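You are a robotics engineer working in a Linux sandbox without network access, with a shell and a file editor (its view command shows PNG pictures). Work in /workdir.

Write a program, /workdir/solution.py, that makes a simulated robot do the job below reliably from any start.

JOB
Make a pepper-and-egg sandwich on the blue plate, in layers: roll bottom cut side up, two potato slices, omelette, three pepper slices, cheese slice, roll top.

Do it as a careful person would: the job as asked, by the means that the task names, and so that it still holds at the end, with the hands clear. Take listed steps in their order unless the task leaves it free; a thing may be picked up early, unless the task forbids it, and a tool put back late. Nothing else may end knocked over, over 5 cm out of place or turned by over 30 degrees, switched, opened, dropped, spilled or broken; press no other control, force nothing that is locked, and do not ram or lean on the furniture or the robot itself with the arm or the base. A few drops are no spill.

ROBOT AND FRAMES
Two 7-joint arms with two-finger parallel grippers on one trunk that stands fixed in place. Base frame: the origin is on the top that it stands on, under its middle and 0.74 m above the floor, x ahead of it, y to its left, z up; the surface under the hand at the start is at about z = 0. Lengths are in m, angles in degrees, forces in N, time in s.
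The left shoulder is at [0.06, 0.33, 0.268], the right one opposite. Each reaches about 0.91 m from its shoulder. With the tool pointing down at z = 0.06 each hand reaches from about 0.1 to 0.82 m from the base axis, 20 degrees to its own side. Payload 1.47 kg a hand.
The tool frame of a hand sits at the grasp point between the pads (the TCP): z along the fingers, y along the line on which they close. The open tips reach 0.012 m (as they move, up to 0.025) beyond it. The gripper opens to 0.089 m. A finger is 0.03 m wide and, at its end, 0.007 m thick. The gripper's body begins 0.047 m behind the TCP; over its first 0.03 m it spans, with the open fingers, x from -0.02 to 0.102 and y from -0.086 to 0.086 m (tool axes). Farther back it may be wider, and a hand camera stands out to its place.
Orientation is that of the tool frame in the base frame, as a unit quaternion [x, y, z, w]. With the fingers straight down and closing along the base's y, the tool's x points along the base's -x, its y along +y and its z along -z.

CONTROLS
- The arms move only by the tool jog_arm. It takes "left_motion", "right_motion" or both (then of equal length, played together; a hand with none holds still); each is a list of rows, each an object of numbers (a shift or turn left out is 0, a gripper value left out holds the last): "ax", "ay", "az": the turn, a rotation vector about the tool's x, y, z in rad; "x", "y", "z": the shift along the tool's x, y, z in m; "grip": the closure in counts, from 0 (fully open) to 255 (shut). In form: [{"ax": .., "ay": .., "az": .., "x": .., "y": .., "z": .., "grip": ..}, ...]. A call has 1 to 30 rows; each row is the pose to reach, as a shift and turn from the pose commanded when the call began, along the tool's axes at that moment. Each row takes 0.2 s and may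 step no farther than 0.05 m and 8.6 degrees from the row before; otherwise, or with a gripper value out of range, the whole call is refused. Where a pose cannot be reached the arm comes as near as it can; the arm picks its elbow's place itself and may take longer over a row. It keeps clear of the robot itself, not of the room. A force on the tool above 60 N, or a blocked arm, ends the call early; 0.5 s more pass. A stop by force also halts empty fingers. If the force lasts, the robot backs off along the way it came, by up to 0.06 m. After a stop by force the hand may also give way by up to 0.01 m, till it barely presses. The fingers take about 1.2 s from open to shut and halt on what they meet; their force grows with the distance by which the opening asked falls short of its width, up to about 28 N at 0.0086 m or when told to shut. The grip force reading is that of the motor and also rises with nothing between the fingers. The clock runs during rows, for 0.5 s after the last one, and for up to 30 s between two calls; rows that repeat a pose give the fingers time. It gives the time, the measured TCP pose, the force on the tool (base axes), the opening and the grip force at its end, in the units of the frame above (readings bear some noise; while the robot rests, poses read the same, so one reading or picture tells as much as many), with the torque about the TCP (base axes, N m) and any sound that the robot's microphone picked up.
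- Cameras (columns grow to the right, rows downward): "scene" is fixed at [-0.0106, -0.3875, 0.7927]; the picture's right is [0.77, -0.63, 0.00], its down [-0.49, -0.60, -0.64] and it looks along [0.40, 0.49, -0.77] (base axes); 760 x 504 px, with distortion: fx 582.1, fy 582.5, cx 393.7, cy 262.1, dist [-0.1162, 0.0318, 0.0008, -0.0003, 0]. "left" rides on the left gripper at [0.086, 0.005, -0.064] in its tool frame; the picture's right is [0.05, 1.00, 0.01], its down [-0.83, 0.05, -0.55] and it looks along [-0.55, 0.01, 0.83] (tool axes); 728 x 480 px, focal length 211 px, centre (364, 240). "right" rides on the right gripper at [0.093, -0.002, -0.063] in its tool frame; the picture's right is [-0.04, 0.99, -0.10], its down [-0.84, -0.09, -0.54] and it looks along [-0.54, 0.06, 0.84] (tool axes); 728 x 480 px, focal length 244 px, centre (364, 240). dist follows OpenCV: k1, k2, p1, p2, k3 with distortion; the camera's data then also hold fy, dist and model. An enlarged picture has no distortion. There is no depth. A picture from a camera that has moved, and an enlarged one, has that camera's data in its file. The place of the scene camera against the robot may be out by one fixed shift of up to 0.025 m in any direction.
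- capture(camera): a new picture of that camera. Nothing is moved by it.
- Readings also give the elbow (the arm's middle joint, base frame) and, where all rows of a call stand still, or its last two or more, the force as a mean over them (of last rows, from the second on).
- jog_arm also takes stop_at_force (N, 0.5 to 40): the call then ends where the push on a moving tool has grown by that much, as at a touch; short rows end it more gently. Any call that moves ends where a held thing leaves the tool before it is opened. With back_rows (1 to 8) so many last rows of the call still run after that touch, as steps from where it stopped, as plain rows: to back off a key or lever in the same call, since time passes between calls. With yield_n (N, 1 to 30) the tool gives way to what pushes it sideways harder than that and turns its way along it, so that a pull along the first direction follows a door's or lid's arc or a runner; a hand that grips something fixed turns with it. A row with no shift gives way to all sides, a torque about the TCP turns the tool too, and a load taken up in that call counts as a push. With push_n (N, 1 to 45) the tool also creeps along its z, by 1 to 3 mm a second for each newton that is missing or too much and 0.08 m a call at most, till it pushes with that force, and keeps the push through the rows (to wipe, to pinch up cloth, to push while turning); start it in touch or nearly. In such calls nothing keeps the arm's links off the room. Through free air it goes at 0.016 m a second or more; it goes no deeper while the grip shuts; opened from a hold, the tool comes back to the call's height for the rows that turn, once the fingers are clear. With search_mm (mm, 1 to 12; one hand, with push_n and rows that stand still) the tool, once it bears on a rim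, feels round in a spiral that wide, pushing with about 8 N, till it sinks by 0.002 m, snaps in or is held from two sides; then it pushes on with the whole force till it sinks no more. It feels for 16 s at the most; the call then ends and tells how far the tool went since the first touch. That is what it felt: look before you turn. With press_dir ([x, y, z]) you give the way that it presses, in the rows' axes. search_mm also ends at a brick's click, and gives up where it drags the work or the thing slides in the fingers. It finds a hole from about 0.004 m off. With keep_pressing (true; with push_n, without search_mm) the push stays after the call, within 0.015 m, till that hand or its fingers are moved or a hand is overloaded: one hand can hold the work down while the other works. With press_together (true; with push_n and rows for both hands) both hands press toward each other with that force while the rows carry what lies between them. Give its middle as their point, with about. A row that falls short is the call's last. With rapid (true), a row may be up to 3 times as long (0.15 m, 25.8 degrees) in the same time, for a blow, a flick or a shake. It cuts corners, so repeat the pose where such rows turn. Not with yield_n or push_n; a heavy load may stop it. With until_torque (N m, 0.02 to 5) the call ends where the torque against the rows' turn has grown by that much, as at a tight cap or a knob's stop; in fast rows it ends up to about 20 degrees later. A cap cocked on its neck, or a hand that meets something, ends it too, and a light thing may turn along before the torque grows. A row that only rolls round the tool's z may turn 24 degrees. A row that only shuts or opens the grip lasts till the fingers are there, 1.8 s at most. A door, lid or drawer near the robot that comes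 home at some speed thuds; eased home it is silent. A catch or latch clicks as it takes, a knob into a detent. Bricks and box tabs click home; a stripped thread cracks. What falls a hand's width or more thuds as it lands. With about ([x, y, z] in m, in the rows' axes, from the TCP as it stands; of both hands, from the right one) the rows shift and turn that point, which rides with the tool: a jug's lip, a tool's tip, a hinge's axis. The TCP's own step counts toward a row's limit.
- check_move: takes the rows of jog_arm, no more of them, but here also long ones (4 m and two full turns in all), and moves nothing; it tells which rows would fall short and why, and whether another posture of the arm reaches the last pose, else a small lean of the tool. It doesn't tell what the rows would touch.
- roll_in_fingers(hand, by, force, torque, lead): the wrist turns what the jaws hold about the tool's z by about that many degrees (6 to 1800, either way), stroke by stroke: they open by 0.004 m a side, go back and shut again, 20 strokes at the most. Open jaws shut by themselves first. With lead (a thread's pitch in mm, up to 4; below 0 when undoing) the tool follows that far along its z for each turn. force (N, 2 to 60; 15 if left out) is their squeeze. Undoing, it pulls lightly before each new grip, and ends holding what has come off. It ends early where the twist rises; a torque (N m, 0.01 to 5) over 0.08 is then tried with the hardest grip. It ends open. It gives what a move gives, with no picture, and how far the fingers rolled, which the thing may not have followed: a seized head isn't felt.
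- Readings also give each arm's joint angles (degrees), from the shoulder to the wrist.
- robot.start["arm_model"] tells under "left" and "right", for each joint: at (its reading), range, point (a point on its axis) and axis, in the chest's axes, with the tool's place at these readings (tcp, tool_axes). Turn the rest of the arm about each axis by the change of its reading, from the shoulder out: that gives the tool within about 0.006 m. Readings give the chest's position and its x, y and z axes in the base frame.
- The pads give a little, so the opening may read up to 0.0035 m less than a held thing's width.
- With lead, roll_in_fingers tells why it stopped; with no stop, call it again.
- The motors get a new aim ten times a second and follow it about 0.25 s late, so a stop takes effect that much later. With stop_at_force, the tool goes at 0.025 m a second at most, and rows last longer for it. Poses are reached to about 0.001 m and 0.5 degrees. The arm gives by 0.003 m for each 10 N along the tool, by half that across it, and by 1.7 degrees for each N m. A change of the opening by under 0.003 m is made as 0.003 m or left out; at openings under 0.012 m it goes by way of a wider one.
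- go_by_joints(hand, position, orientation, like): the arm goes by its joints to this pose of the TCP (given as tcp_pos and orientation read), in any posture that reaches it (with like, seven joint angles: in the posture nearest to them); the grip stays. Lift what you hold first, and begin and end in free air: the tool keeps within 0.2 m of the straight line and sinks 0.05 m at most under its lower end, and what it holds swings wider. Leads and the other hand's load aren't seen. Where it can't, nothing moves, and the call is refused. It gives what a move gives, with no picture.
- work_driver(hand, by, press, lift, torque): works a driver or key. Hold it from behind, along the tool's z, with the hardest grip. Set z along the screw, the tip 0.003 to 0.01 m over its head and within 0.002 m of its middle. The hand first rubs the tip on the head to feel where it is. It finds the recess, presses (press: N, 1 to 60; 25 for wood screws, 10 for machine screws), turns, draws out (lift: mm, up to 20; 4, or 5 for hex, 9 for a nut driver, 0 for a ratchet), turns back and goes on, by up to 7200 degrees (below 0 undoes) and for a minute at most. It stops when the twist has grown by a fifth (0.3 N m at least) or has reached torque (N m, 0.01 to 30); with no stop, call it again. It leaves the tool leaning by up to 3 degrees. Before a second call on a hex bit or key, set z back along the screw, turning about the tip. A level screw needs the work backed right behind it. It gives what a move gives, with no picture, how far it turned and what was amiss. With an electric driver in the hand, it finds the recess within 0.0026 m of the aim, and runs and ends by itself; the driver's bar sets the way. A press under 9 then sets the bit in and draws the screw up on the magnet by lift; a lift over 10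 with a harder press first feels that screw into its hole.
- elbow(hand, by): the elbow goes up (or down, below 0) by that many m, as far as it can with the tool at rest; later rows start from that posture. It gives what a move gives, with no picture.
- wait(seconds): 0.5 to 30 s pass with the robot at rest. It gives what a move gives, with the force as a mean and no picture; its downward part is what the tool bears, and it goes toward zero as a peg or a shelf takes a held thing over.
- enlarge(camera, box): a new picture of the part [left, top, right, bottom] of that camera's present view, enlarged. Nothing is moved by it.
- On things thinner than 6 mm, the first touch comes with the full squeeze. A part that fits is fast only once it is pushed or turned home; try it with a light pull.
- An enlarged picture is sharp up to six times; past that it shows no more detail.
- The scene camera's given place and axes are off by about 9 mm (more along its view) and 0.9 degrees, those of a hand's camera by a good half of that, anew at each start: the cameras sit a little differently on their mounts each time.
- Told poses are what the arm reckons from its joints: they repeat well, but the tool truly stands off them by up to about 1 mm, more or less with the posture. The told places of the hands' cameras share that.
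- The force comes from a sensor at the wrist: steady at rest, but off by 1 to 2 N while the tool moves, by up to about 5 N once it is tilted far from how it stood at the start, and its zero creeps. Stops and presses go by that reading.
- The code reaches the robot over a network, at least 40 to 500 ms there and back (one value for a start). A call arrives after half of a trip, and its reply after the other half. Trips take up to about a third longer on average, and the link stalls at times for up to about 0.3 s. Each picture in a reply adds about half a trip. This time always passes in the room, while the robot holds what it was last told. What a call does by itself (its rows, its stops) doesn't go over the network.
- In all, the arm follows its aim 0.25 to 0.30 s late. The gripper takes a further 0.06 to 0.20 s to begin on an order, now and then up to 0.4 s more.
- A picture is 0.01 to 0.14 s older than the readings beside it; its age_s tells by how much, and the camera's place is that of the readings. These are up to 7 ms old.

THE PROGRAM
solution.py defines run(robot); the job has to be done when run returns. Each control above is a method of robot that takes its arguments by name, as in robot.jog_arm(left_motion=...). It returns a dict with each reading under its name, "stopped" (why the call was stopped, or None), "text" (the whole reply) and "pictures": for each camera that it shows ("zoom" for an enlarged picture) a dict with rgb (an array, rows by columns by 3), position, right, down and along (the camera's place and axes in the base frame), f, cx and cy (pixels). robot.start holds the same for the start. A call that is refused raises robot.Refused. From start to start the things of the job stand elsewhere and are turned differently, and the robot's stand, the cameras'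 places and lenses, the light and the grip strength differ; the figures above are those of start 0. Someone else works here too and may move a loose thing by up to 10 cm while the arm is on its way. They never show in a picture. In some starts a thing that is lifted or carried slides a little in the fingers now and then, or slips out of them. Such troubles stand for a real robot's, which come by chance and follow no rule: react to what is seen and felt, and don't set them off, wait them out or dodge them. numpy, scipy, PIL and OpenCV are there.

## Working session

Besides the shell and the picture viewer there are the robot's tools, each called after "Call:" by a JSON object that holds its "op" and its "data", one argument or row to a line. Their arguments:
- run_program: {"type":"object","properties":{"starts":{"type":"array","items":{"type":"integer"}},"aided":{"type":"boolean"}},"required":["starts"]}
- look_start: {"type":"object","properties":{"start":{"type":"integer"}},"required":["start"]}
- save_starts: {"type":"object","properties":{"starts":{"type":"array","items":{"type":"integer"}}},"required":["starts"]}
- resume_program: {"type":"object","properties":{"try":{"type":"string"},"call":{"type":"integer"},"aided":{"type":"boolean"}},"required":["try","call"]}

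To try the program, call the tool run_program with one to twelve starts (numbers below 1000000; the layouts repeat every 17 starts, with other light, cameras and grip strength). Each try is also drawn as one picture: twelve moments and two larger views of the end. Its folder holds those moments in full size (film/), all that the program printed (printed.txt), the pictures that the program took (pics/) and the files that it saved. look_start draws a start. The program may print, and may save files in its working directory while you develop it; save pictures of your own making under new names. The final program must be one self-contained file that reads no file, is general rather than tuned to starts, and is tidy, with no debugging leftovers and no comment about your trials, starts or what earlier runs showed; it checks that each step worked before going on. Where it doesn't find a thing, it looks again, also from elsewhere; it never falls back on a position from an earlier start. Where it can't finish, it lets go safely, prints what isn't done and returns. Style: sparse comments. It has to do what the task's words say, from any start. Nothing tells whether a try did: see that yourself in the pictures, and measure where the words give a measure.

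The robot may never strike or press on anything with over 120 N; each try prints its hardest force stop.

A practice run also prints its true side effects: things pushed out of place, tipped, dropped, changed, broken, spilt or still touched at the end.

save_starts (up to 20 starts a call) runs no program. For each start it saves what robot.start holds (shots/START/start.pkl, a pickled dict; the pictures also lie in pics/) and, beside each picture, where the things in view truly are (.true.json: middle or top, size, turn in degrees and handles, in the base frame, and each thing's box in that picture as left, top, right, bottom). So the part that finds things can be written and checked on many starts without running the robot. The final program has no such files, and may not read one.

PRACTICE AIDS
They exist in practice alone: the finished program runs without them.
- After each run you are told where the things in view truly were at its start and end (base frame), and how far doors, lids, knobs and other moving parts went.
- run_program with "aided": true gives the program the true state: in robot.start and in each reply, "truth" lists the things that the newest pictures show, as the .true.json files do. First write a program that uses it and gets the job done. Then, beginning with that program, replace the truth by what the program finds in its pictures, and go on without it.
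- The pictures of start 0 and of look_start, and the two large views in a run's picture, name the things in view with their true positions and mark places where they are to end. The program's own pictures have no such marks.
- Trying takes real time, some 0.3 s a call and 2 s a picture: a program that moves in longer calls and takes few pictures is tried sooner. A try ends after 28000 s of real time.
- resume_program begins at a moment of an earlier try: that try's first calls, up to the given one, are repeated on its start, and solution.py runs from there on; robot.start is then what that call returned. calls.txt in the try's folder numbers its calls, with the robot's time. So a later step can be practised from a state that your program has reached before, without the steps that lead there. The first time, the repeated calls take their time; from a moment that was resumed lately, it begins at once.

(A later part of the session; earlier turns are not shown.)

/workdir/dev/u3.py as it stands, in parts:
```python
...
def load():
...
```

```bash
cd /workdir; sed -n 520,780p dev/p2_task.py
```

```text
            self.use(hand)
            hand.rise()
            hand.raise_elbow()
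            twists = list(islice(self.twists(grip), hand.shortfalls + 1))
            if twists:
                return twists[-1]
        raise Setback(f"no hand reaches {grip.foot.round(3)}")

    def confirm(self, thing, sure):
        """Measures the thing anew from close by, unless the sandwich hides it."""
        views = self.unhidden([self.hand.look()], thing.peak)
        if support(thing, views)[1] < 0.4:
            return thing
        score, seen = refit(thing, views, slack((4, 4, 0.7), (0.5, 0.5), 4, 0.02), (3, 2, 1.5, 1),
                            LENGTHWISE if self.tried.total() < 3 else (0,))
        if score < sure or np.linalg.norm(seen.pos - thing.pos) > 0.007:
            self.lose(thing, thing.pos, "is no longer where it was seen")
        return seen

    def clear_height(self, thing):
        """How far over the thing's underside open fingers are clear of it and of the sandwich beside it."""
        return max([thing.size[2]] + [other.top - thing.foot + 0.05 * np.sin(np.radians(thing.tilt))
                                      for other in self.stack if other.distance([thing.pos])[0] < 0.06])

    def nudge(self, thing, grip):
        """Pushes or drags the thing away from the ledge that a finger has come down on."""
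        hand, across = self.hand, self.hand.rot[:, 1] * [1, 1, 0]
        rooms = {side: self.room(thing, grip.foot[None] + side * across * (grip.opening / 2 + FINGER_THICKNESS))
                 for side in (-1, 1)}
        side = max(rooms, key=rooms.get) if min(rooms.values()) < 5 * MM else hand.free_side()
        clear = (grip.opening - grip.width) / 2 + FINGER_THICKNESS + 1.5 * MM
        if rooms[side] > clear + 0.01 or not self.plate.covers(thing.pos):
            hand.feel(hand.pos + side * across * clear + UP * 0.5 * MM, 3.0, 3 * MM)
            hand.feel(hand.pos - UP * 4 * MM)
            hand.feel(hand.pos + side * across * 0.012 - UP * MM, 6.0, 3 * MM)

    def roll_opening(self, kind, width, share):
        """The opening for a roll half, with the finger tips at that share of its height. A dent counts little."""
        width = self.roll_widths[kind] = max(width, self.roll_widths[kind] - 0.6 * MM)
        if kind is LID:
            width *= np.interp(share, *zip(*DOME))
        return width - PINCH[kind] - min(self.deeper, 6 * MM)

    def pick(self, thing):
        """Grips the thing; returns its pose in the tool's frame."""
        grip = self.plan_grip(thing)
        self.tried[grip.manner] += 1
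        twist = self.choose_hand(grip)
        hand, height, rot = self.hand, thing.size[2], grip.rot @ twist
        clear = self.clear_height(thing)
        hand.travel(grip.tcp(rot, max(height + 0.04, clear + 0.015), OPEN), rot)
        seen = self.confirm(thing, SURE - 0.1)
        change = seen.rot @ thing.rot.T
        grip = replace(grip, foot=seen.pos + change @ (grip.foot - thing.pos), rot=change @ grip.rot,
                       width=grip.width * np.sqrt(seen.size[1] / thing.size[1]))
        thing.pos, thing.rot = seen.pos, seen.rot

        rot, up = grip.rot @ twist, thing.rot[:, 2]
        asked = grip.width - PINCH[thing.kind]
        closed = asked + 2.5 * MM
        if thing.kind is CHEESE:
            hand.set_opening(0.025)
            hand.move(grip.tcp(rot, clear + 0.008, 0.025), rot, 0.02)
            if not hand.feel(grip.tcp(rot, -2 * MM, 0.025)):
                self.lose(thing, thing.pos, "is not felt where it was seen")
            error = up * ((hand.pos - grip.tcp(rot, height, 0.025)) @ up)
            grip.foot, thing.pos = grip.foot + error, thing.pos + error
            hand.move(hand.pos + up * 0.003)
            hand.set_opening(grip.opening)
            touched = hand.feel(grip.tcp(rot, 0, closed))
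        else:
            hand.set_opening(grip.opening)
            hand.move(grip.tcp(rot, clear + 0.006, grip.opening), rot, 0.02)
            touched = hand.feel(grip.tcp(rot, -3.5 * MM, grip.opening), step=2 * MM)
        short = (hand.pos - grip.tcp(rot, 0, grip.opening)) @ up
        if touched and short > 0.3 * height + 0.5 * MM + 1.5 * MM * self.tried.total():
            if thing.kind is not CHEESE or short > 1.5 * height:  # a lower finger would push the block under it
                self.nudge(thing, grip)
            self.lose(thing, thing.pos, "has something in the fingers' way")
        if thing.kind in self.roll_widths:
            asked = closed = self.roll_opening(thing.kind, grip.width, short / height)
        spare = 0.6 * MM if thing.kind in (CHEESE, LID) or short > 4 * MM else 2 * MM
        if touched:
            hand.move(hand.pos + up * (tip_reach(closed) - tip_reach(grip.opening) + spare))
        elif thing.kind is not CHEESE:
            hand.move(grip.tcp(rot, spare, closed))
        self.confirm(thing, SURE - 0.25)
        if not hand.pinch(asked):
            hand.set_opening(grip.opening)
            self.lose(thing, thing.pos, "was not caught")
        self.things.remove(thing)
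        held = replace(thing, pos=hand.rot.T @ (thing.pos - hand.pos) * [1, 0, 1], rot=hand.rot.T @ thing.rot)
        hand.glide(hand.pos + up * 1.5 * MM)  # the jaws may shift as they take the weight
        hand.settle()
        self.deeper += np.interp(hand.squeeze, (0.5, 3), (2.5 * MM, 0))  # after a faint grip, any next one is firmer
        return held

    # -------- placing

    def in_hand(self, held):
        return replace(held, pos=self.hand.pos + self.hand.rot @ held.pos, rot=self.hand.rot @ held.rot)

    def carry(self, held, pos, rot, step, heading=None):
        for _ in range(3):
            arrived = self.hand.glide(pos, rot, step, heading)
            if not arrived:
                self.hand.settle()
            if not self.hand.holds():
                self.slipped = True
                self.lose(held, self.hand.pos, "slipped out of the fingers")
            if arrived:
                return
        raise Setback(f"the {held.kind.name} cannot be carried on")

    def level(self, kind):
        return max([thing.top for thing in self.stack if thing.kind is not kind] + [self.plate.foot + FLOOR])

    def target(self, thing, part):
        """Where that part is to lie: over the roll's axis, spaced from what is already there of its layer.
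        A slice that stands on edge is to lean so that it tips over."""
        base = self.laid.get(0, self.plate)
        axis = base.rot[:, 0] * (1 if base.rot[:, 0] @ self.onward > 0 else -1)
        drifts = [(other.pos - base.pos) @ axis - PARTS[index][1]
                  for index, other in self.laid.items() if other.kind is thing.kind]
        along = PARTS[part][1] + np.mean(drifts or 0)
        pos = np.r_[(base.pos + along * axis)[:2], self.level(thing.kind) + thing.size[2] / 2]
        rot = turn(base.yaw + 90 * (thing.kind is PEPPER)) @ turn(35 * (thing.size[2] > thing.size[1]), "x")
        return replace(thing, pos=pos, rot=rot)

    def lies_well(self, thing, target):
        leeway = min(1 + 0.2 * self.tried.total(), 2)
        return (np.linalg.norm(thing.pos - target.pos) < 0.007 * leeway and max(thing.tilt, target.tilt) < 6
                and (thing.kind is POTATO or abs(wrap(thing.yaw - target.yaw)) < 9 * leeway))

    def tool_pose(self, held, target):
        """The handier of the tool's two poses that lay the thing there."""
        rot = target.rot @ held.rot.T
        if held.kind is POTATO:  # any turn will do, so the fingers keep to the roll's sides
            rot = turn(wrap(target.yaw - np.degrees(np.arctan2(rot[1, 0], rot[0, 0])))) @ rot
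        rot = min((rot, turn(180) @ rot), key=lambda option: self.hand.awkwardness(target.pos, option))
        return target.pos - rot @ held.pos, rot

    def bring(self, held, pos, rot):
        """Carries the thing over a place, clear of all that stands about, and along the sandwich at the end."""
        thing = self.in_hand(held)
        height = self.hand.pos[2] - thing.to_base(thing.corners(SLAB))[:, 2].min() + 0.018 + max(
            self.board + 0.025, *(other.peak for other in self.things + self.stack))
        if self.hand.pos[2] < height - 0.004:
            self.carry(held, above(self.hand.pos, height), None, 0.015)
        if not self.hand.is_at(above(pos, self.hand.pos[2]), rot):
            self.carry(held, above(pos, self.hand.pos[2]), rot, 0.04, turn(self.plate.yaw)[:, 0])

    def lay(self, held, pos, rot):
        """Sets the thing down by touch and lets go; returns where it was left."""
        hand = self.hand
        self.bring(held, pos, rot)
        self.carry(held, pos + UP * 0.009, rot, 0.01)
        hand.feel(pos - UP * 0.007, 1.8, 1.2 * MM)
        thing = self.in_hand(held)
        hand.glide(hand.pos + UP * 0.6 * MM)
        hand.set_opening(max(hand.opening, held.size[1]) + 0.008)
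        hand.move(hand.pos - hand.rot[:, 2] * 0.065, step=0.015)
        hand.set_opening(OPEN)
        return thing

    def place(self, held, target):
        """Brings the thing lengthwise over the plate, sees that the plate is still there, and lays it.
        If it comes off the sandwich, the hand goes aside instead to see that the layer under it is in order."""
        hand, origin = self.hand, (self.hand.pos, self.hand.rot)
        pos, rot = self.tool_pose(held, target)
        halt, watched = self.tool_pose(held, replace(target, rot=turn(self.plate.yaw))), [self.plate]
        if self.top_layer and self.plate.covers(self.in_hand(held).pos):
            halt = max((pos + side * 0.075 * self.plate.rot[:, 1] for side in (-1, 1)),
                       key=lambda place: 20 * hand.ease(place) - hand.awkwardness(place, rot) + 2 * place[0]), rot
            watched += self.top_layer
        try:
            self.bring(held, *halt)
            views = [hand.look().without([self.in_hand(held)])]
            if self.doubts < 2 and any(self.is_gone(thing, views, 0.4) for thing in watched):
                self.doubts += 1
                raise Setback("the sandwich is not as it was left")
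            return self.lay(held, pos, rot)
        except Setback:
            if hand.holds():
                self.things.append(self.lay(held, *origin))
                self.look_around(target.pos)
            raise

    def check(self, thing, target):
        """Looks how the thing has come to lie; returns it if that will do."""
        if abs(thing.pos[2] - target.pos[2]) > 6.5 * MM:
            self.lose(thing, target.pos, "did not touch down at the height expected")
        thing = lying(thing.kind, np.r_[thing.pos[:2], target.pos[2]], thing.yaw, thing.size)
        score, thing = refit(thing, [self.hand.look()], slack((5, 5, 1), (1, 1), 5, 0.005), shifts=LENGTHWISE)
        if score < SURE - 0.15:
            self.lose(thing, target.pos, "is not seen where it was laid")
        if not self.lies_well(thing, target):
            self.lose(thing, target.pos, "lies askew")
        return thing

    def choose_thing(self, part):
        """One that already lies on the plate, else the one with the most room round it."""
        self.find(PLATE)
        things = self.find(PARTS[part][0])
        nearest = min(things, key=lambda thing: np.linalg.norm(thing.pos - self.target(thing, part).pos))
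        if self.plate.covers(nearest.pos):
            return nearest
        return max(things, key=lambda thing: self.plan_grip(thing).merit)

    def add(self, part):
        """Lays the part, unless it already lies well and did not fall there."""
        thing = self.choose_thing(part)
        target = self.target(thing, part)
        if self.lies_well(thing, target) and not self.slipped:
            self.things.remove(thing)
        else:
            self.slipped = False
            thing = self.check(self.place(self.pick(thing), target), target)
        self.laid[part] = thing
        self.tried.clear()
        self.doubts, self.deeper = 0, 0.0
        for hand in self.hands:
            hand.shortfalls = 0

    def to_do(self):
        return [part for part in range(len(PARTS)) if part not in self.laid]

    def build(self):
        setbacks = Counter()
        while self.to_do():
            part = self.to_do()[0]
            try:
                if self.plate is None:
                    self.first_survey()
                self.add(part)
            except Setback as setback:
                setbacks[part] += 1
                self.let_go()
                if setbacks[part] == 10:
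                    raise
                print(f"Trying again: {setback}.")

    def withdraw(self):
        for hand in sorted(self.hands, key=lambda hand: hand is not self.hand):
            hand.move(above(hand.pos, 0.25))
            hand.travel(*hand.home)


def run(robot):
    cook = Cook(robot)
    try:
        cook.build()
    except (Setback, NotSeen) as trouble:
        print(f"Not finished: {trouble}. Still to be laid: {', '.join(PARTS[part][0].name for part in cook.to_do())}.")
    try:
        cook.withdraw()
    except Setback as trouble:
        print(f"The hands are not back at their resting places: {trouble}.")
```

```bash
cd /workdir; cat dev/p1_vision.py
```

```text
"""Builds a pepper-and-egg sandwich on the blue plate, guided by the hand cameras and by touch."""
from collections import Counter
from copy import copy
from dataclasses import dataclass, replace
from itertools import combinations, islice

import cv2
import numpy as np
from scipy import fft, ndimage
from scipy.spatial.transform import Rotation

MM = 0.001
UP = np.array([0.0, 0.0, 1.0])
DOWNWARD = np.diag([-1.0, 1.0, -1.0])
OPEN = 0.0887


def turn(degrees, axis="z"):
    return Rotation.from_euler(axis, degrees, degrees=True).as_matrix()


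def spin(vector):
    return Rotation.from_rotvec(vector).as_matrix()


def slant(rot):
    return np.degrees(np.arccos(min(abs(rot[2, 2]), 1.0)))


def wrap(degrees, period=180):
    return (degrees + period / 2) % period - period / 2


def tip_reach(opening):
    """How far the finger tips stand beyond the TCP; they swing on 55 mm links."""
    return np.sqrt(0.055 ** 2 - (opening / 2 - 0.009) ** 2) - 0.0297


# ---------------------------------------------------------------- things

@dataclass(frozen=True)
class Kind:
    name: str
    size: tuple                        # usual length, width and height
    squareness: float                  # exponent of the outline, a superellipse
    rings: tuple                       # (share of the height, share of the outline) of what shows as its edge
    tint: tuple                        # usual redness and yellowness, then their spreads
    rough: float = 1.2 * MM            # how far the true outline strays from the model
    contrast: tuple = (0.7, 1.5, 1.0)  # what brightness, redness and yellowness count for at its edge
    vary: float = 0.04                 # by what share its size may differ
    bare: float = 50                   # the percentage of its face that is free of glare and of other things


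DOME = tuple((h, (1 - h ** 2.4) ** (1 / 2.4)) for h in (0, 0.25, 0.45, 0.62, 0.76, 0.87, 0.95, 0.99))
FACE, SLAB = ((1, 1),), ((0, 1), (1, 1))
PILLOW = ((0.25, 1), (0.9, 1), (1, 0.95))
BOTTOM = Kind("roll bottom", (0.160, 0.058, 0.017), 3.0, FACE, (0.15, 0.32, 0.08, 0.12))
POTATO = Kind("potato slice", (0.061, 0.043, 0.011), 2.0, ((0.97, 0.97),), (0.24, 0.58, 0.10, 0.17), 1.5 * MM)
OMELETTE = Kind("omelette", (0.139, 0.056, 0.015), 5.0, PILLOW, (0.2, 0.85, 0.11, 0.25), 2.5 * MM)
PEPPER = Kind("pepper slice", (0.063, 0.019, 0.009), 4.0, PILLOW, (1.25, 0.75, 0.25, 0.35), 1.5 * MM, (0, 1, 0),
              bare=10)
CHEESE = Kind("cheese slice", (0.125, 0.050, 0.005), 40.0, ((0.9, 1),), (0.32, 0.85, 0.12, 0.35))
LID = Kind("roll top", (0.160, 0.058, 0.027), 3.0, DOME, (0.39, 0.65, 0.10, 0.2), 1.5 * MM)
PLATE = Kind("blue plate", (0.228, 0.139, 0.017), 2.0, ((0.72, 1), (0.84, 1)), (-0.22, -0.36, 0.15, 0.15),
             contrast=(0.1, 1, 1), bare=20)
GRIDDLE = Kind("griddle", (0.252, 0.234, 0.013), 14.0, ((0.9, 1),), (0.05, 0.05, 0.15, 0.15), 3 * MM,
               vary=0.09, bare=20)


@dataclass(eq=False)
class Thing:
    kind: Kind
    pos: np.ndarray
    rot: np.ndarray
    size: np.ndarray

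    @property
    def yaw(self):
        return np.degrees(np.arctan2(self.rot[1, 0], self.rot[0, 0]))

    @property
    def tilt(self):
        return slant(self.rot)

    @property
    def top(self):
        return self.pos[2] + self.size[2] / 2

    @property
    def foot(self):
        return self.pos[2] - self.size[2] / 2

    @property
    def peak(self):
        return self.pos[2] + np.abs(self.rot[2]) @ self.size / 2

    def ring(self):
        angle = np.linspace(0, 2 * np.pi, 48, endpoint=False)
        circle = np.c_[np.cos(angle), np.sin(angle)]
        return circle / np.linalg.norm(circle, self.kind.squareness, axis=1, keepdims=True) * self.size[:2] / 2

    def corners(self, rings=None):
        ring = self.ring()
        return np.vstack([np.c_[ring * share, np.full(len(ring), (height - 0.5) * self.size[2])]
                          for height, share in rings or self.kind.rings])

    def to_base(self, points):
        return points @ self.rot.T + self.pos

    def distance(self, points):
        """How far the points lie outside the footprint; below 0 inside."""
        hull = cv2.convexHull((self.to_base(self.corners(SLAB))[:, :2] / MM).astype(np.float32))
        return np.array([-cv2.pointPolygonTest(hull, (x / MM, y / MM), True) * MM for x, y, *_ in points])

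    def unrolled(self):
        """The same thing rolled about its length till it lies flat or stands on edge."""
        along, across = self.rot[:, 0], turn(self.yaw)[:, 1]
        order = [0, 1, 2] if abs(self.rot[:, 1] @ across) > 0.57 else [0, 2, 1]
        return replace(self, rot=np.c_[along, across, np.cross(along, across)], size=self.size[order])

    def covers(self, point):
        return self.distance([point])[0] < 0


def lying(kind, pos, yaw, size=None):
    return Thing(kind, np.array(pos, float), turn(yaw), np.array(kind.size if size is None else size))


# ---------------------------------------------------------------- seeing

@dataclass(eq=False)
class Mount:
    """Place and axes of a hand's camera in its tool frame."""
    pos: np.ndarray
    rot: np.ndarray


class View:
    """A picture from a hand's camera, with a mask of what the gripper leaves free."""

    def __init__(self, picture, mount, tool_pos, tool_rot, opening):
        self.mount, self.tool_pos, self.tool_rot = mount, tool_pos, tool_rot
        self.f, self.centre = picture["f"], np.array([picture["cx"], picture["cy"]]) - 0.5
        self.rgb = cv2.GaussianBlur(picture["rgb"].astype(np.float32), (0, 0), 0.7) + 20
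        self.free = np.zeros(self.rgb.shape[:2], np.uint8)
        self.free[3:-3, 3:-3] = 1
        tip, inner = tip_reach(opening), opening / 2
        for side in (-1, 1):
            for ys, zs in (((inner - 0.001, inner + 0.011), (tip - 0.045, tip + 0.001)),
                           ((inner - 0.005, inner + 0.04), (-0.065, tip - 0.04)),
                           ((0, 0.07), (-0.08, -0.055))):
                box = np.array([[x, side * y, z] for x in (-0.016, 0.016) for y in ys for z in zs])
                self.blank(self.free, box @ tool_rot.T + tool_pos)

    @property
    def pos(self):
        return self.tool_pos + self.tool_rot @ self.mount.pos

    @property
    def rot(self):
        return self.tool_rot @ self.mount.rot

    def project(self, points):
        local = (points - self.pos) @ self.rot
        return np.clip(self.centre + self.f * local[..., :2] / np.maximum(local[..., 2:], MM), -4000, 4000)

    def blank(self, mask, points):
        hull = cv2.convexHull(self.project(points).round().astype(np.int32))
        cv2.fillConvexPoly(mask, hull, 0)
        cv2.polylines(mask, [hull], True, 0, 3)

    def without(self, things):
        """The same view, ignoring what these things cover."""
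        view = copy(self)
        view.free = self.free.copy()
        for thing in things:
            self.blank(view.free, thing.to_base(thing.corners(DOME if thing.kind is LID else SLAB)))
        return view


def sample(image, pixels):
    flat = pixels.astype(np.float32).reshape(len(pixels), -1, 2)
    return cv2.remap(image, flat, None, cv2.INTER_LINEAR, borderMode=cv2.BORDER_REPLICATE).reshape(
        pixels.shape[:-1] + image.shape[2:])


OUTLINE_POINTS = 72
OPPONENTS = np.float32([[1 / 3, 1 / 3, 1 / 3], [1, -1, 0], [0.5, 0.5, -1]]).T  # brightness, redness, yellowness


def outline(thing, view):
    """Points on the visible outline: in the thing's frame, in the picture, and their outward normals."""
    corners = thing.corners()
    hull = cv2.convexHull(view.project(thing.to_base(corners)).astype(np.float32), returnPoints=False)[:, 0]
    loop = corners[np.r_[hull, hull[0]]]
    run = np.r_[0, np.cumsum(np.linalg.norm(np.diff(loop, axis=0) / np.sqrt(thing.size[[0, 1, 1]]), axis=1))]
    at = (np.arange(OUTLINE_POINTS) + 0.5) / OUTLINE_POINTS * run[-1]
    points = np.column_stack([np.interp(at, run, column) for column in loop.T])
    along = np.diff(view.project(thing.to_base(loop)), axis=0)[np.searchsorted(run, at) - 1]
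    normals = along[:, ::-1] * [1, -1] / (np.linalg.norm(along, axis=1, keepdims=True) + 1e-9)
    pixels = view.project(thing.to_base(points))
    seen = sample(view.free, pixels) > 0
    return points[seen], pixels[seen], normals[seen]


def edge_strength(kind, view, pixels, normals, offsets):
    """Colour change across the outline, for each point and each offset along its normal."""
    across = pixels[:, None] + offsets[:, None] * normals[:, None]
    along = (normals[:, ::-1] * [1, -1])[:, None]
    profile = sum(sample(view.rgb, across + k * along) for k in (-1.5, 0, 1.5))
    step = offsets[1] - offsets[0]
    change = ndimage.gaussian_filter1d(profile, 0.7 / step, axis=1, order=1, mode="nearest") / step
    level = ndimage.uniform_filter1d(profile, int(16 / step) | 1, axis=1, mode="nearest")
    if kind is PEPPER:
        level = level[..., :1]
    return np.linalg.norm(change / level @ OPPONENTS * kind.contrast, axis=2)


def edge_equations(thing, view, search):
    """Weighted linear equations that draw the outline to the nearest strong edges."""
    points, pixels, normals = outline(thing, view)
    if len(points) < 8:
        return np.zeros((0, 8)), np.zeros((0, 6)), np.zeros(0), np.zeros(0)
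    local = (thing.to_base(points) - view.pos) @ view.rot
    depth = local[:, 2:]
    slope = view.f / depth * np.c_[normals, -np.sum(normals * local[:, :2] / depth, axis=1)]
    scale = np.linalg.norm(slope, axis=1)
    spread = np.clip(max(search, thing.kind.rough) * scale, 1.2, 16)
    offsets = np.arange(-np.ceil(2.5 * spread.max()) - 2, np.ceil(2.5 * spread.max()) + 2.1, 1 / 3)
    strength = edge_strength(thing.kind, view, pixels, normals, offsets)
    peaks = np.where(strength >= ndimage.maximum_filter1d(strength, 5, axis=1), strength, 0)
    best = np.argmax(np.sqrt(peaks) * np.exp(-0.5 * (offsets / spread[:, None]) ** 2), axis=1)
    found = peaks[np.arange(len(best)), best]
    noise = np.hypot(0.5, scale * thing.kind.rough / 2)[:, None]
    own = slope @ view.rot.T @ thing.rot
    by_thing = np.c_[own, np.cross(points, own), own[:, :2] * points[:, :2]]
    by_mount = np.c_[-slope, np.cross(slope, local)]
    return by_thing / noise, by_mount / noise, offsets[best] / noise[:, 0], 0.25 * found ** 2 / (found ** 2 + 0.02 ** 2)


def slack(shift=(15, 15, 8), tilt=(0.3, 0.3), yaw=15, size=0.04):
    """How far a fit may stray from its first guess, in mm, degrees and shares of the size."""
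    return np.r_[np.array(shift) * MM, np.radians([*tilt, yaw]), size, size]


MOUNT_SLACK = np.r_[4 * MM, 4 * MM, 7 * MM, [np.radians(0.5)] * 3]


def fit(things, views, slacks, searches=(5, 3, 2, 1.5, 1, 1), mounts=()):
    """Moves the things, and the given camera mounts, till their outlines lie on edges in all views."""
    sigma = np.concatenate([*slacks, *[MOUNT_SLACK] * len(mounts)])
    moved = np.zeros(len(sigma))
    first = {part: 8 * i for i, part in enumerate(things)}
    first.update({mount: 8 * len(things) + 6 * i for i, mount in enumerate(mounts)})
    for search in searches:
        blocks = []
        for thing in things:
            for view in views:
                by_thing, by_mount, gap, weight = edge_equations(thing, view, search * MM)
                block = np.zeros((len(gap), len(sigma)))
                block[:, first[thing]:first[thing] + 8] = by_thing
                if view.mount in first:
                    block[:, first[view.mount]:first[view.mount] + 6] = by_mount
                blocks.append((block * sigma, gap, weight))
        matrix, gap, weight = map(np.concatenate, zip(*blocks))
        step = np.zeros(len(sigma))
        for tolerance in (3 * search, 1.5 * search, max(search / 2, 1.2), max(search / 3, 1.2)):
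            weighted = matrix.T * weight / (1 + ((gap - matrix @ step) / tolerance) ** 2)
            step = np.linalg.solve(weighted @ matrix + np.eye(len(sigma)), weighted @ gap - moved)
        moved += step
        for part, start in first.items():
            change = (step * sigma)[start:start + 8]
            part.pos = part.pos + part.rot @ change[:3]
            part.rot = part.rot @ spin(change[3:6])
            if isinstance(part, Thing):
                part.size = part.size * np.r_[1 + change[6:], 1]


def support(thing, views):
    """The share of the visible outline that lies on an edge, and how much of the outline is visible."""
    scores = []
    offsets = np.arange(-8, 8.1, 0.5)
    for view in views:
        points, pixels, normals = outline(thing, view)
        if len(points) >= 8:
            strength = edge_strength(thing.kind, view, pixels, normals, offsets)
            depth = (thing.to_base(points) - view.pos) @ view.rot[:, 2:]
            near = np.abs(offsets) <= 0.7 + thing.kind.rough * view.f / depth
            peak = np.max(strength * near * (strength >= ndimage.maximum_filter1d(strength, 5, axis=1)), axis=1)
            scores.extend(peak ** 2 / (peak ** 2 + (2 * np.median(strength, axis=1)) ** 2 + 0.012 ** 2))
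    return np.sum(scores) / max(len(scores), 0.4 * OUTLINE_POINTS), len(scores) / OUTLINE_POINTS


def tint_error(kind, rgb):
    tint = (np.log(rgb) @ OPPONENTS)[..., 1:]
    return np.sum(((tint - kind.tint[:2]) / kind.tint[2:]) ** 2, axis=-1)


def belief(thing, views):
    """About 1 where outline, colour and size all agree with the pictures; under 0.5 where they don't."""
    errors = []
    for view in views:
        pixels = view.project(thing.to_base(thing.corners(((0.9, 0.35), (0.9, 0.6), (0.9, 0.8)))))
        pixels = pixels[sample(view.free, pixels) > 0]
        if len(pixels) >= 12:
            errors.append(np.percentile(tint_error(thing.kind, sample(view.rgb, pixels)), thing.kind.bare))
    if not errors:
        return 0.0
    misfit = np.abs(np.log(np.sort(thing.size) / np.sort(thing.kind.size))).max()
    return support(thing, views)[0] - 0.015 * np.percentile(errors, 30) - 25 * max(misfit - thing.kind.vary, 0) ** 2


class Plan:
    """The edges and colours that some views show, as seen from above on a level plane."""

    CELL = 2 * MM

    def __init__(self, views, height, area):
        self.height = height
        self.xs, self.ys = np.arange(*area[0], self.CELL), np.arange(*area[1], self.CELL)
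        grid = np.stack(np.meshgrid(self.xs, self.ys, height, indexing="ij"), -1)[:, :, 0].astype(np.float32)
        edges, rgb, total = 0, 1e-3, 1e-5
        for view in views:
            pixels = view.project(grid)
            image = sample(view.rgb, pixels)
            steep = (view.pos[2] - height) / np.linalg.norm(grid - view.pos, axis=2)
            weight = cv2.erode(sample(view.free, pixels), np.ones((3, 3))) * steep ** 4
            shades = np.log(image) @ OPPONENTS * np.float32(Kind.contrast)
            dx, dy = np.gradient(cv2.GaussianBlur(shades, (0, 0), 0.7), axis=(0, 1))
            power = np.sum(dx ** 2 + dy ** 2, axis=2)
            edges = edges + weight * np.sum((dx + 1j * dy) ** 2, axis=2) / (power + 0.025 ** 2)
            rgb, total = rgb + weight[..., None] * image, total + weight
        self.edges, self.rgb = edges / total, rgb / total[..., None]

    def guesses(self, kind, count):
        """The likeliest poses for a kind, by matching its outline and colour at every turn."""
        half = int(0.6 * np.hypot(*kind.size[:2]) / self.CELL) + 3
        shape = [fft.next_fast_len(n + 2 * half) for n in self.edges.shape]
        edges = fft.fft2(self.edges.astype(np.complex64), shape)
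        colour = fft.fft2(np.exp(-tint_error(kind, self.rgb) / 8).astype(np.float32), shape)
        steps = np.arange(half, -half - 1, -1) * self.CELL
        yaws = np.arange(0, 180, 5 if kind.size[0] > 0.1 else 10)
        scores = []
        for yaw in yaws:
            own = (steps[:, None] + 1j * steps) * np.exp(-1j * np.radians(yaw))
            level = np.linalg.norm([2 * own.real / kind.size[0], 2 * own.imag / kind.size[1]], kind.squareness, axis=0)
            dx, dy = np.gradient(level)
            slope = np.hypot(dx, dy) + 1e-9
            band = np.exp(-0.5 * ((level - 1) / slope) ** 2) / np.sqrt(slope)
            match = edges * fft.fft2((band / band.sum() * ((dx - 1j * dy) / slope) ** 2).astype(np.complex64), shape)
            match += colour * fft.fft2(((level < 1) * 0.25 / np.sum(level < 1)).astype(np.float32), shape)
            scores.append(fft.ifft2(match).real[half:half + len(self.xs), half:half + len(self.ys)])
        best, turned = np.max(scores, axis=0), np.argmax(scores, axis=0)
        peaks = sorted(np.argwhere(best == ndimage.maximum_filter(best, 11)), key=lambda p: -best[tuple(p)])
        z = self.height - (outline_share(kind) - 0.5) * kind.size[2]
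        return [lying(kind, [self.xs[i], self.ys[j], z], yaws[turned[i, j]]) for i, j in peaks[:count]]


def outline_share(kind):
    return 0.35 if kind is LID else np.mean([height for height, _ in kind.rings])


def free_slack(thing):
    if thing.kind in (BOTTOM, LID) or thing.tilt > 4:
        return slack(tilt=(10, 6))
    return slack(size=thing.kind.vary)


LENGTHWISE = np.linspace(-0.54, 0.54, 13)  # the long sides of a thing that has slid endwise still match


def refit(thing, views, freedom, searches=(4, 3, 2, 1.5, 1), shifts=(0,)):
    """The best of some fits that begin shifted by shares of the thing's length, as (belief, thing)."""
    fits = [replace(thing, pos=thing.pos + shift * thing.size[0] * thing.rot[:, 0]) for shift in shifts]
    for guess in fits:
        fit([guess], views, [freedom], searches)
    return max(((belief(guess, views), guess) for guess in fits),
               key=lambda pair: pair[0] - np.linalg.norm(pair[1].pos - thing.pos))


def search(kind, views, foot, area, count):
    """Candidates for a kind that lies about at that height in the area, as (belief, thing)."""
    for guess in Plan(views, foot + outline_share(kind) * kind.size[2], area).guesses(kind, count):
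        score, thing = refit(guess, views, free_slack(guess),
                             (15, 15, 10, 5, 3) if kind is GRIDDLE else (7, 7, 5, 3, 2, 1.5, 1))
        if 0.2 < score < 0.85 and kind not in (PLATE, GRIDDLE):
            tipped = refit(thing, views, slack((15, 15, 15), (20, 15), size=0.02), (10, 7, 5, 3, 2, 1.5, 1))
            if tipped[0] > score + 0.06 and tipped[1].tilt > 6:
                score, thing = tipped
        yield score, thing.unrolled() if kind is PEPPER else thing


def red_lumps(views, space):
    """Guesses at pepper slices in any pose, from where in the space the views see red."""
    grid = np.stack(np.meshgrid(*(np.arange(*span, 3 * MM) for span in space), indexing="ij"), -1)
    votes = sum(sample(view.free * np.sign(10 - tint_error(PEPPER, view.rgb)), view.project(grid)) for view in views)
    labels, _ = ndimage.label(votes > 1.5)
    for label in np.flatnonzero(np.bincount(labels.ravel()) > 60)[1:]:
        points = grid[labels == label]
        x, y, z = np.linalg.eigh(np.cov(points.T))[1][:, -1]
        for roll in (0, 60, 120):
            rot = Rotation.from_euler("ZY", [np.arctan2(y, x), -np.arcsin(z)]).as_matrix() @ turn(roll, "x")
            yield Thing(PEPPER, points.mean(axis=0), rot, np.array(PEPPER.size))
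```

```bash
cd /workdir; cat dev/p3_dev.py; ls runs/083_start340000; tail -60 runs/083_start340000/notes.txt | cut -c1-220; cat runs/083_start340000/printed.txt
```

```text
# ---- dev logging
import pickle, sys
LOG=[]; TRUTH=[]; TXT=[]
def note(*a): TXT.append(' '.join(map(str,a)))
def mm(v): return '['+' '.join(f'{x*1000:.1f}' for x in v)+']'
TN={'pepper slice':'roasted pepper slice','blue plate':'blue oval plate','griddle':'black griddle'}
def err(t):
    c=[u for u in TRUTH if u['name']==TN.get(t.kind.name,t.kind.name)]
    s=f'{t.kind.name} {mm(t.pos)} y{t.yaw:.0f} t{t.tilt:.0f} s{mm(t.size[:2])}'
    if not c: return s
    u=min(c,key=lambda u:np.linalg.norm(u['centre']-t.pos))
    return s+f" ERR {mm(t.pos-u['centre'])} y{wrap(t.yaw-u['yaw']):.0f} t{t.tilt-u['tilt']:.0f}"
_look=Hand.look
def look(self):
    class Rb:
        def capture(_,camera):
            r=robot.capture(camera=camera); p=dict(r['pictures'][camera]); p['rgb']=cv2.imencode('.png',p['rgb'])[1]
            TRUTH[:]=[t for t in r.get('truth',[]) if 'size' in t]
            LOG.append(dict(tag=tag,side=camera,pic=p,pos=self.pos,quat=self.read('orientation'),w=self.opening,truth=list(TRUTH),mount=(self.mount.pos,self.mount.rot),fits=[]))
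            return r
    tag=sys._getframe(1).f_code.co_name.replace('survey_views','survey')
    robot=self.robot; self.robot=Rb()
    try: v=_look(self)
    finally: self.robot=robot
    v.index=len(LOG)-1
    return v
Hand.look=look
_belief=belief
_refit=refit
def refit(t0,views,*a,**k):
    b,t=_refit(t0,views,*a,**k); who=sys._getframe(1).f_code.co_name
    if who not in('search','update','<listcomp>','<lambda>','<genexpr>') and len(views)==1:
        note(f'  #{views[-1].index} {who} b{b:.2f} v{support(t,views)[1]:.1f} d{mm((t.pos-t0.pos)@t0.rot)}',err(t)); LOG[views[-1].index]['fits'].append((t.kind.name,t.pos,t.rot,t.size))
    return b,t
def wrapm(cls,name,after):
    f=getattr(cls,name)
    def g(self,*a,**k):
        r=f(self,*a,**k); after(self,r,*a,**k); return r
    setattr(cls,name,g)
def state(h): return f"t{h.reply['time']} {mm(h.pos)} w{h.opening*1000:.1f}/{h.asked*1000:.1f} g{h.squeeze} Fz{h.read('force')[2]}"
wrapm(Hand,'feel',lambda s,r,pos,*a,**k:note('  feel',r,'left',mm(s.pos-pos),state(s)))
wrapm(Hand,'set_opening',lambda s,r,w:sys._getframe(2).f_code.co_name=='pinch' and note('    close',state(s)))
wrapm(Cook,'choose_hand',lambda s,r,g:note(f'GRIP {s.hand.side} {g.manner} merit {g.merit*1000:.1f} gaps {(g.opening-g.width)*1000:.1f} lean {np.degrees(np.arcsin(-r[2,0])):.0f}'))
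wrapm(Hand,'pinch',lambda s,r,w,*a:note(f'  pinch {w*1000:.1f}',r,state(s),s.side,s.read('joint angles').round().astype(int)))
wrapm(Hand,'jog',lambda s,r,rows,**k:(not r and not k) and note('  STOP',s.reply['stopped'][:75],state(s)))
wrapm(Cook,'carry',lambda s,r,h,pos,*a,**k:note('  carry',mm(s.hand.pos-pos),state(s.hand)))
wrapm(Hand,'settle',lambda s,r:note('    settled',state(s)))
wrapm(Hand,'free_side',lambda s,r:note('  free_side',r,state(s)))
def upd(s,r,views,*a,**k):
    note('update',[v.index for v in views])
    TRUTH[:]=sum((LOG[v.index]['truth'] for v in views),[])
    for t in s.things+s.stack:
        note(f'    b{_belief(t,views):.2f}','S' if t in s.stack else '',err(t))
        for v in views: LOG[v.index]['fits'].append((t.kind.name,t.pos,t.rot,t.size))
wrapm(Cook,'update',upd)
_print=print
def print(*a): note('PRINT',*a); _print(*a)
_run=run
def run(robot):
    try: _run(robot)
    finally:
        pickle.dump(LOG,open('log.pkl','wb')); open('notes.txt','w').write('\n'.join(TXT)+'\n')


_build=Cook.build
def build(self):
    try: _build(self)
    finally:
        note('END'); [note('   S',err(t)) for t in self.stack]
Cook.build=build
calls.txt
film
film.png
log.pkl
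notes.txt
pics
printed.txt
solution.py
  feel False left [-0.4 -0.5 -0.1] t411.4 [244.3 241.8 57.9] w64.9/64.6 g0.1 Fz0.4
  #37 confirm b0.84 v1.0 d[-1.1 -0.4 0.4] cheese slice [245.4 241.3 37.9] y107 t1 s[128.2 50.7]
    close t413.2 [244.3 241.9 58.1] w50.0/47.3 g4.8 Fz0.8
    settled t414.3 [244.3 241.8 58.1] w50.0/47.3 g5.2 Fz0.8
  pinch 47.3 True t414.3 [244.3 241.8 58.1] w50.0/47.3 g5.2 Fz0.8 right [-84 -41 151  93  24  53 -50]
    settled t416.3 [244.5 241.7 59.1] w50.0/47.3 g4.7 Fz-0.1
  carry [0.2 -0.1 -0.6] t418.3 [244.7 241.6 110.0] w50.0/47.3 g4.4 Fz-0.2
  carry [0.6 0.3 0.4] t421.3 [312.1 48.0 110.4] w50.0/47.3 g4.7 Fz0.1
  #38 is_gone b0.95 v0.5 d[0.4 0.2 0.1] blue plate [311.1 48.2 21.0] y105 t0 s[228.4 140.4]
  carry [0.5 0.6 0.2] t422.6 [312.0 48.3 101.1] w50.0/47.3 g4.8 Fz-0.1
  feel True left [0.1 0.5 6.1] t425.4 [311.6 48.2 91.0] w50.0/47.3 g4.9 Fz0.3
  #39 check b0.74 v1.0 d[-1.1 0.1 0.1] cheese slice [311.6 47.5 71.4] y105 t1 s[125.4 50.7]
GRIP left (0, 0) merit 12.0 gaps 14.0 lean -20
  #40 confirm b0.75 v1.0 d[-2.2 0.8 -0.1] roll top [168.2 211.6 20.6] y90 t9 s[158.2 57.4]
  feel True left [-0.8 0.1 2.9] t456.8 [166.6 205.4 28.8] w72.1/71.6 g0.3 Fz0.2
  #41 confirm b0.59 v1.0 d[0.3 0.2 0.1] roll top [168.0 211.9 20.7] y90 t9 s[158.7 57.7]
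    close t459.6 [166.4 205.1 33.7] w50.0/49.0 g2.2 Fz0.6
    settled t460.7 [166.4 205.1 33.7] w50.0/49.0 g1.7 Fz0.6
  pinch 49.0 True t460.7 [166.4 205.1 33.7] w50.0/49.0 g1.7 Fz0.6 left [ 56 -25  14 178 -15  44  -8]
    settled t462.8 [165.8 205.3 35.6] w49.6/49.0 g1.8 Fz-0.5
  carry [0.0 -0.5 -0.2] t465.6 [165.8 204.8 123.5] w49.6/49.0 g1.7 Fz-0.6
  STOP stopped in row 7 (left hand): the held thing left the tool; the commanded p t467.3 [251.1 175.8 123.7] w49.0/49.0 g0.1 Fz-0.6
    settled t468.4 [251.4 175.5 123.6] w49.0/49.0 g0.0 Fz-0.3
update [42, 43, 44]
    b0.87  blue plate [311.5 47.9 21.0] y106 t0 s[228.3 140.4]
    b0.68  griddle [354.6 -209.4 16.2] y177 t0 s[256.7 238.4]
    b0.79  roll top [162.8 207.5 20.6] y108 t6 s[159.5 57.7]
    b0.04 S roll bottom [311.3 48.0 25.4] y105 t0 s[160.8 58.8]
    b0.29 S potato slice [301.2 82.3 39.1] y-76 t0 s[62.9 44.8]
    b0.23 S potato slice [321.2 9.1 40.1] y103 t1 s[62.9 45.2]
    b0.42 S omelette [310.9 47.9 52.9] y105 t0 s[139.4 55.4]
    b0.06 S pepper slice [302.5 83.0 64.2] y-164 t0 s[63.9 18.9]
    b0.18 S pepper slice [313.0 48.3 64.3] y-164 t1 s[63.6 18.8]
    b0.13 S pepper slice [321.6 14.3 63.9] y-164 t1 s[63.0 19.8]
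    b0.67 S cheese slice [311.6 47.5 71.4] y105 t1 s[125.4 50.7]
PRINT Trying again: the roll top slipped out of the fingers.
GRIP left (0, 0) merit 9.5 gaps 14.0 lean -20
  #45 confirm b0.79 v1.0 d[-0.9 0.1 0.0] roll top [163.0 206.6 20.7] y108 t6 s[160.2 57.7]
  feel True left [-0.1 -0.4 2.9] t520.6 [164.3 200.3 29.1] w72.1/71.7 g0.3 Fz0.4
  #46 confirm b0.61 v1.0 d[-0.2 0.0 0.3] roll top [162.9 206.5 21.0] y108 t6 s[160.0 58.0]
    close t523.6 [163.5 201.5 35.0] w49.3/48.0 g2.6 Fz1.5
    settled t524.7 [163.5 201.5 35.0] w49.3/48.0 g2.3 Fz1.6
  pinch 48.0 True t524.7 [163.5 201.5 35.0] w49.3/48.0 g2.3 Fz1.6 left [ 43 -25  23 175   1  45  -9]
    settled t526.8 [163.5 201.4 35.9] w49.3/48.0 g2.5 Fz-0.6
  carry [-0.4 -0.1 0.4] t529.5 [163.1 201.3 125.3] w49.0/48.0 g2.6 Fz-0.7
  carry [1.3 -0.0 -0.1] t532.7 [314.1 42.6 125.2] w49.0/48.0 g1.9 Fz-0.6
  #47 is_gone b0.92 v0.6 d[-0.6 0.4 -0.1] blue plate [311.3 47.2 20.9] y105 t0 s[228.4 140.4]
  carry [-0.4 0.5 0.1] t535.3 [312.4 43.1 110.6] w49.0/48.0 g1.8 Fz-0.5
  feel True left [0.1 0.4 10.1] t538.5 [312.9 43.0 104.6] w49.0/48.0 g2.4 Fz-0.1
  #48 check b0.75 v1.0 d[1.3 0.5 0.4] roll top [310.6 49.5 87.7] y106 t0 s[159.5 57.7]
END
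   S roll bottom [311.3 48.0 25.4] y105 t0 s[160.8 58.8]
   S potato slice [301.2 82.3 39.1] y-76 t0 s[62.9 44.8]
   S potato slice [321.2 9.1 40.1] y103 t1 s[62.9 45.2]
   S omelette [310.9 47.9 52.9] y105 t0 s[139.4 55.4]
   S pepper slice [302.5 83.0 64.2] y-164 t0 s[63.9 18.9]
   S pepper slice [313.0 48.3 64.3] y-164 t1 s[63.6 18.8]
   S pepper slice [321.6 14.3 63.9] y-164 t1 s[63.0 19.8]
   S cheese slice [311.6 47.5 71.4] y105 t1 s[125.4 50.7]
   S roll top [310.6 49.5 87.7] y106 t0 s[159.5 57.7]
Trying again: the roll top slipped out of the fingers.
```

```bash
cd /workdir; ls runs/083_start340000/pics | tail -30; ls runs/083_start340000/film; tail -30 runs/083_start340000/calls.txt | cut -c1-200
```

```text
242_right.json
242_right.png
251_right.json
251_right.png
259_right.json
259_right.png
266_right.json
266_right.png
273_right.json
273_right.png
281_right.json
281_right.png
307_left.json
307_left.png
312_left.json
312_left.png
335_left.json
335_left.png
337_left.json
337_left.png
340_left.json
340_left.png
364_left.json
364_left.png
369_left.json
369_left.png
377_left.json
377_left.png
386_left.json
386_left.png
00_0s.png
01_27s.png
02_55s.png
03_90s.png
04_118s.png
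05_154s.png
06_192s.png
07_242s.png
08_304s.png
09_380s.png
10_471s.png
11_561s.png
321 511.6 s elbow
322 513.0 s jog_arm
323 513.0 s capture
324 514.8 s jog_arm
325 516.2 s jog_arm
326 520.6 s jog_arm
327 521.6 s jog_arm
328 521.7 s capture
329 523.6 s jog_arm
330 524.7 s wait
331 525.7 s jog_arm
332 526.8 s wait
333 529.5 s jog_arm
334 532.7 s jog_arm
335 532.8 s capture
336 534.3 s jog_arm
337 535.3 s wait
338 537.3 s jog_arm
339 538.5 s jog_arm
340 539.5 s jog_arm
341 541.1 s jog_arm
342 543.3 s jog_arm
343 544.9 s jog_arm
344 545.0 s capture
345 546.7 s jog_arm
346 552.9 s jog_arm
347 553.9 s jog_arm
348 554.8 s elbow
349 560.4 s jog_arm
350 561.4 s elbow
```

View /workdir/runs/083_start340000/film.png

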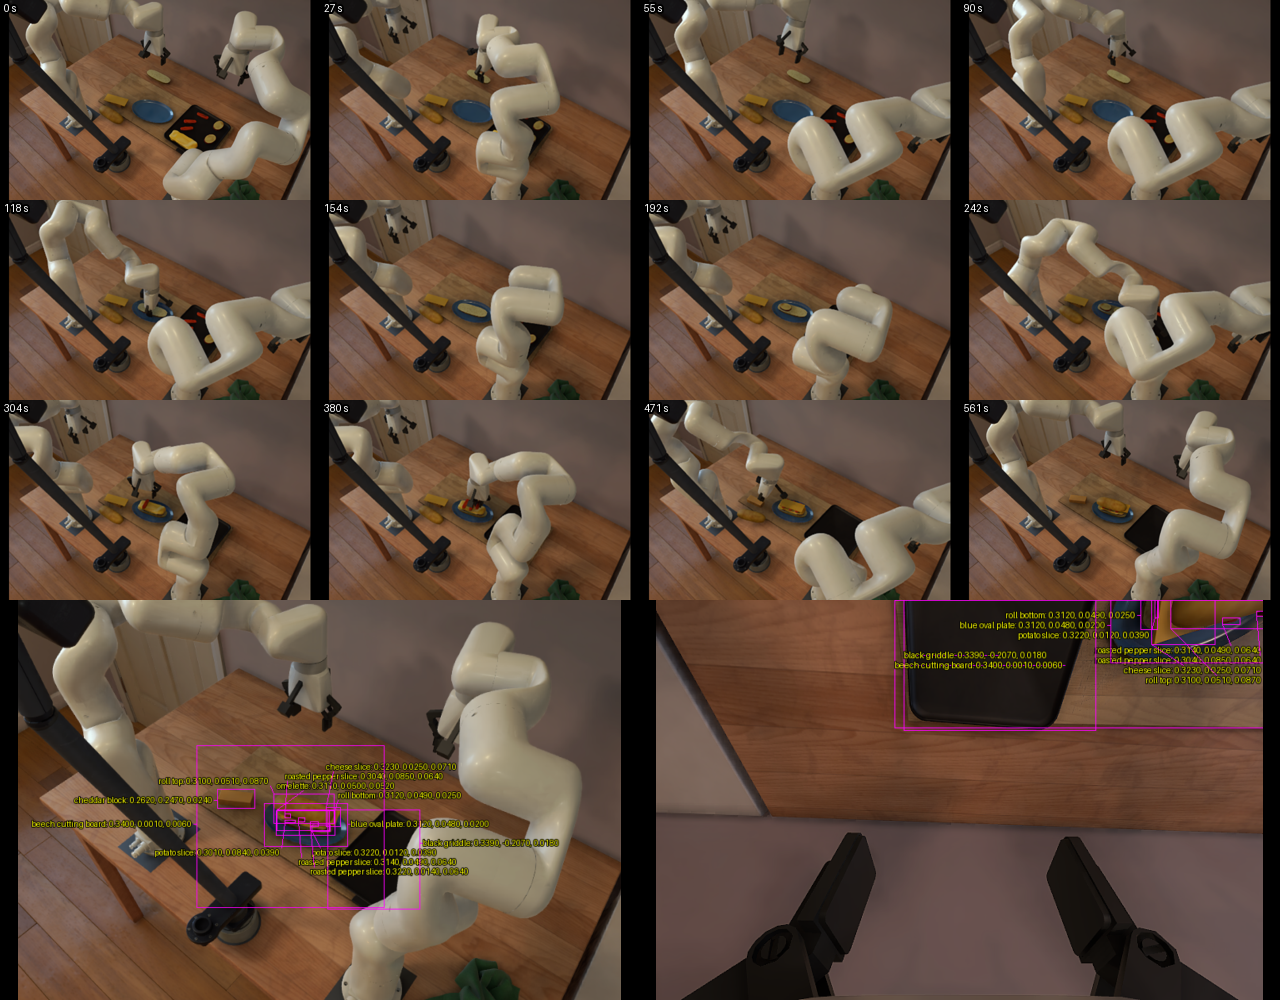

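```bash
cd /workdir; cat > dev/v1.py <<'E'
import pickle,sys,cv2,numpy as np
run=sys.argv[1]; idx=[int(a) for a in sys.argv[2:]]
L=pickle.load(open(f'runs/{run}/log.pkl','rb'))
ims=[]
for i in idx:
    im=cv2.imdecode(L[i]['pic']['rgb'],1)[:,:,::-1].copy()
    cv2.putText(im,f"{i} {L[i]['tag']}",(5,20),0,0.7,(255,255,255),2)
    ims.append(im)
while len(ims)%2: ims.append(ims[0]*0)
cv2.imwrite('dev/o.png',np.vstack([np.hstack(ims[k:k+2]) for k in range(0,len(ims),2)]))
E
python3 dev/v1.py 083_start340000 39 42 43 44 47 48
```

```text
(no output)
```

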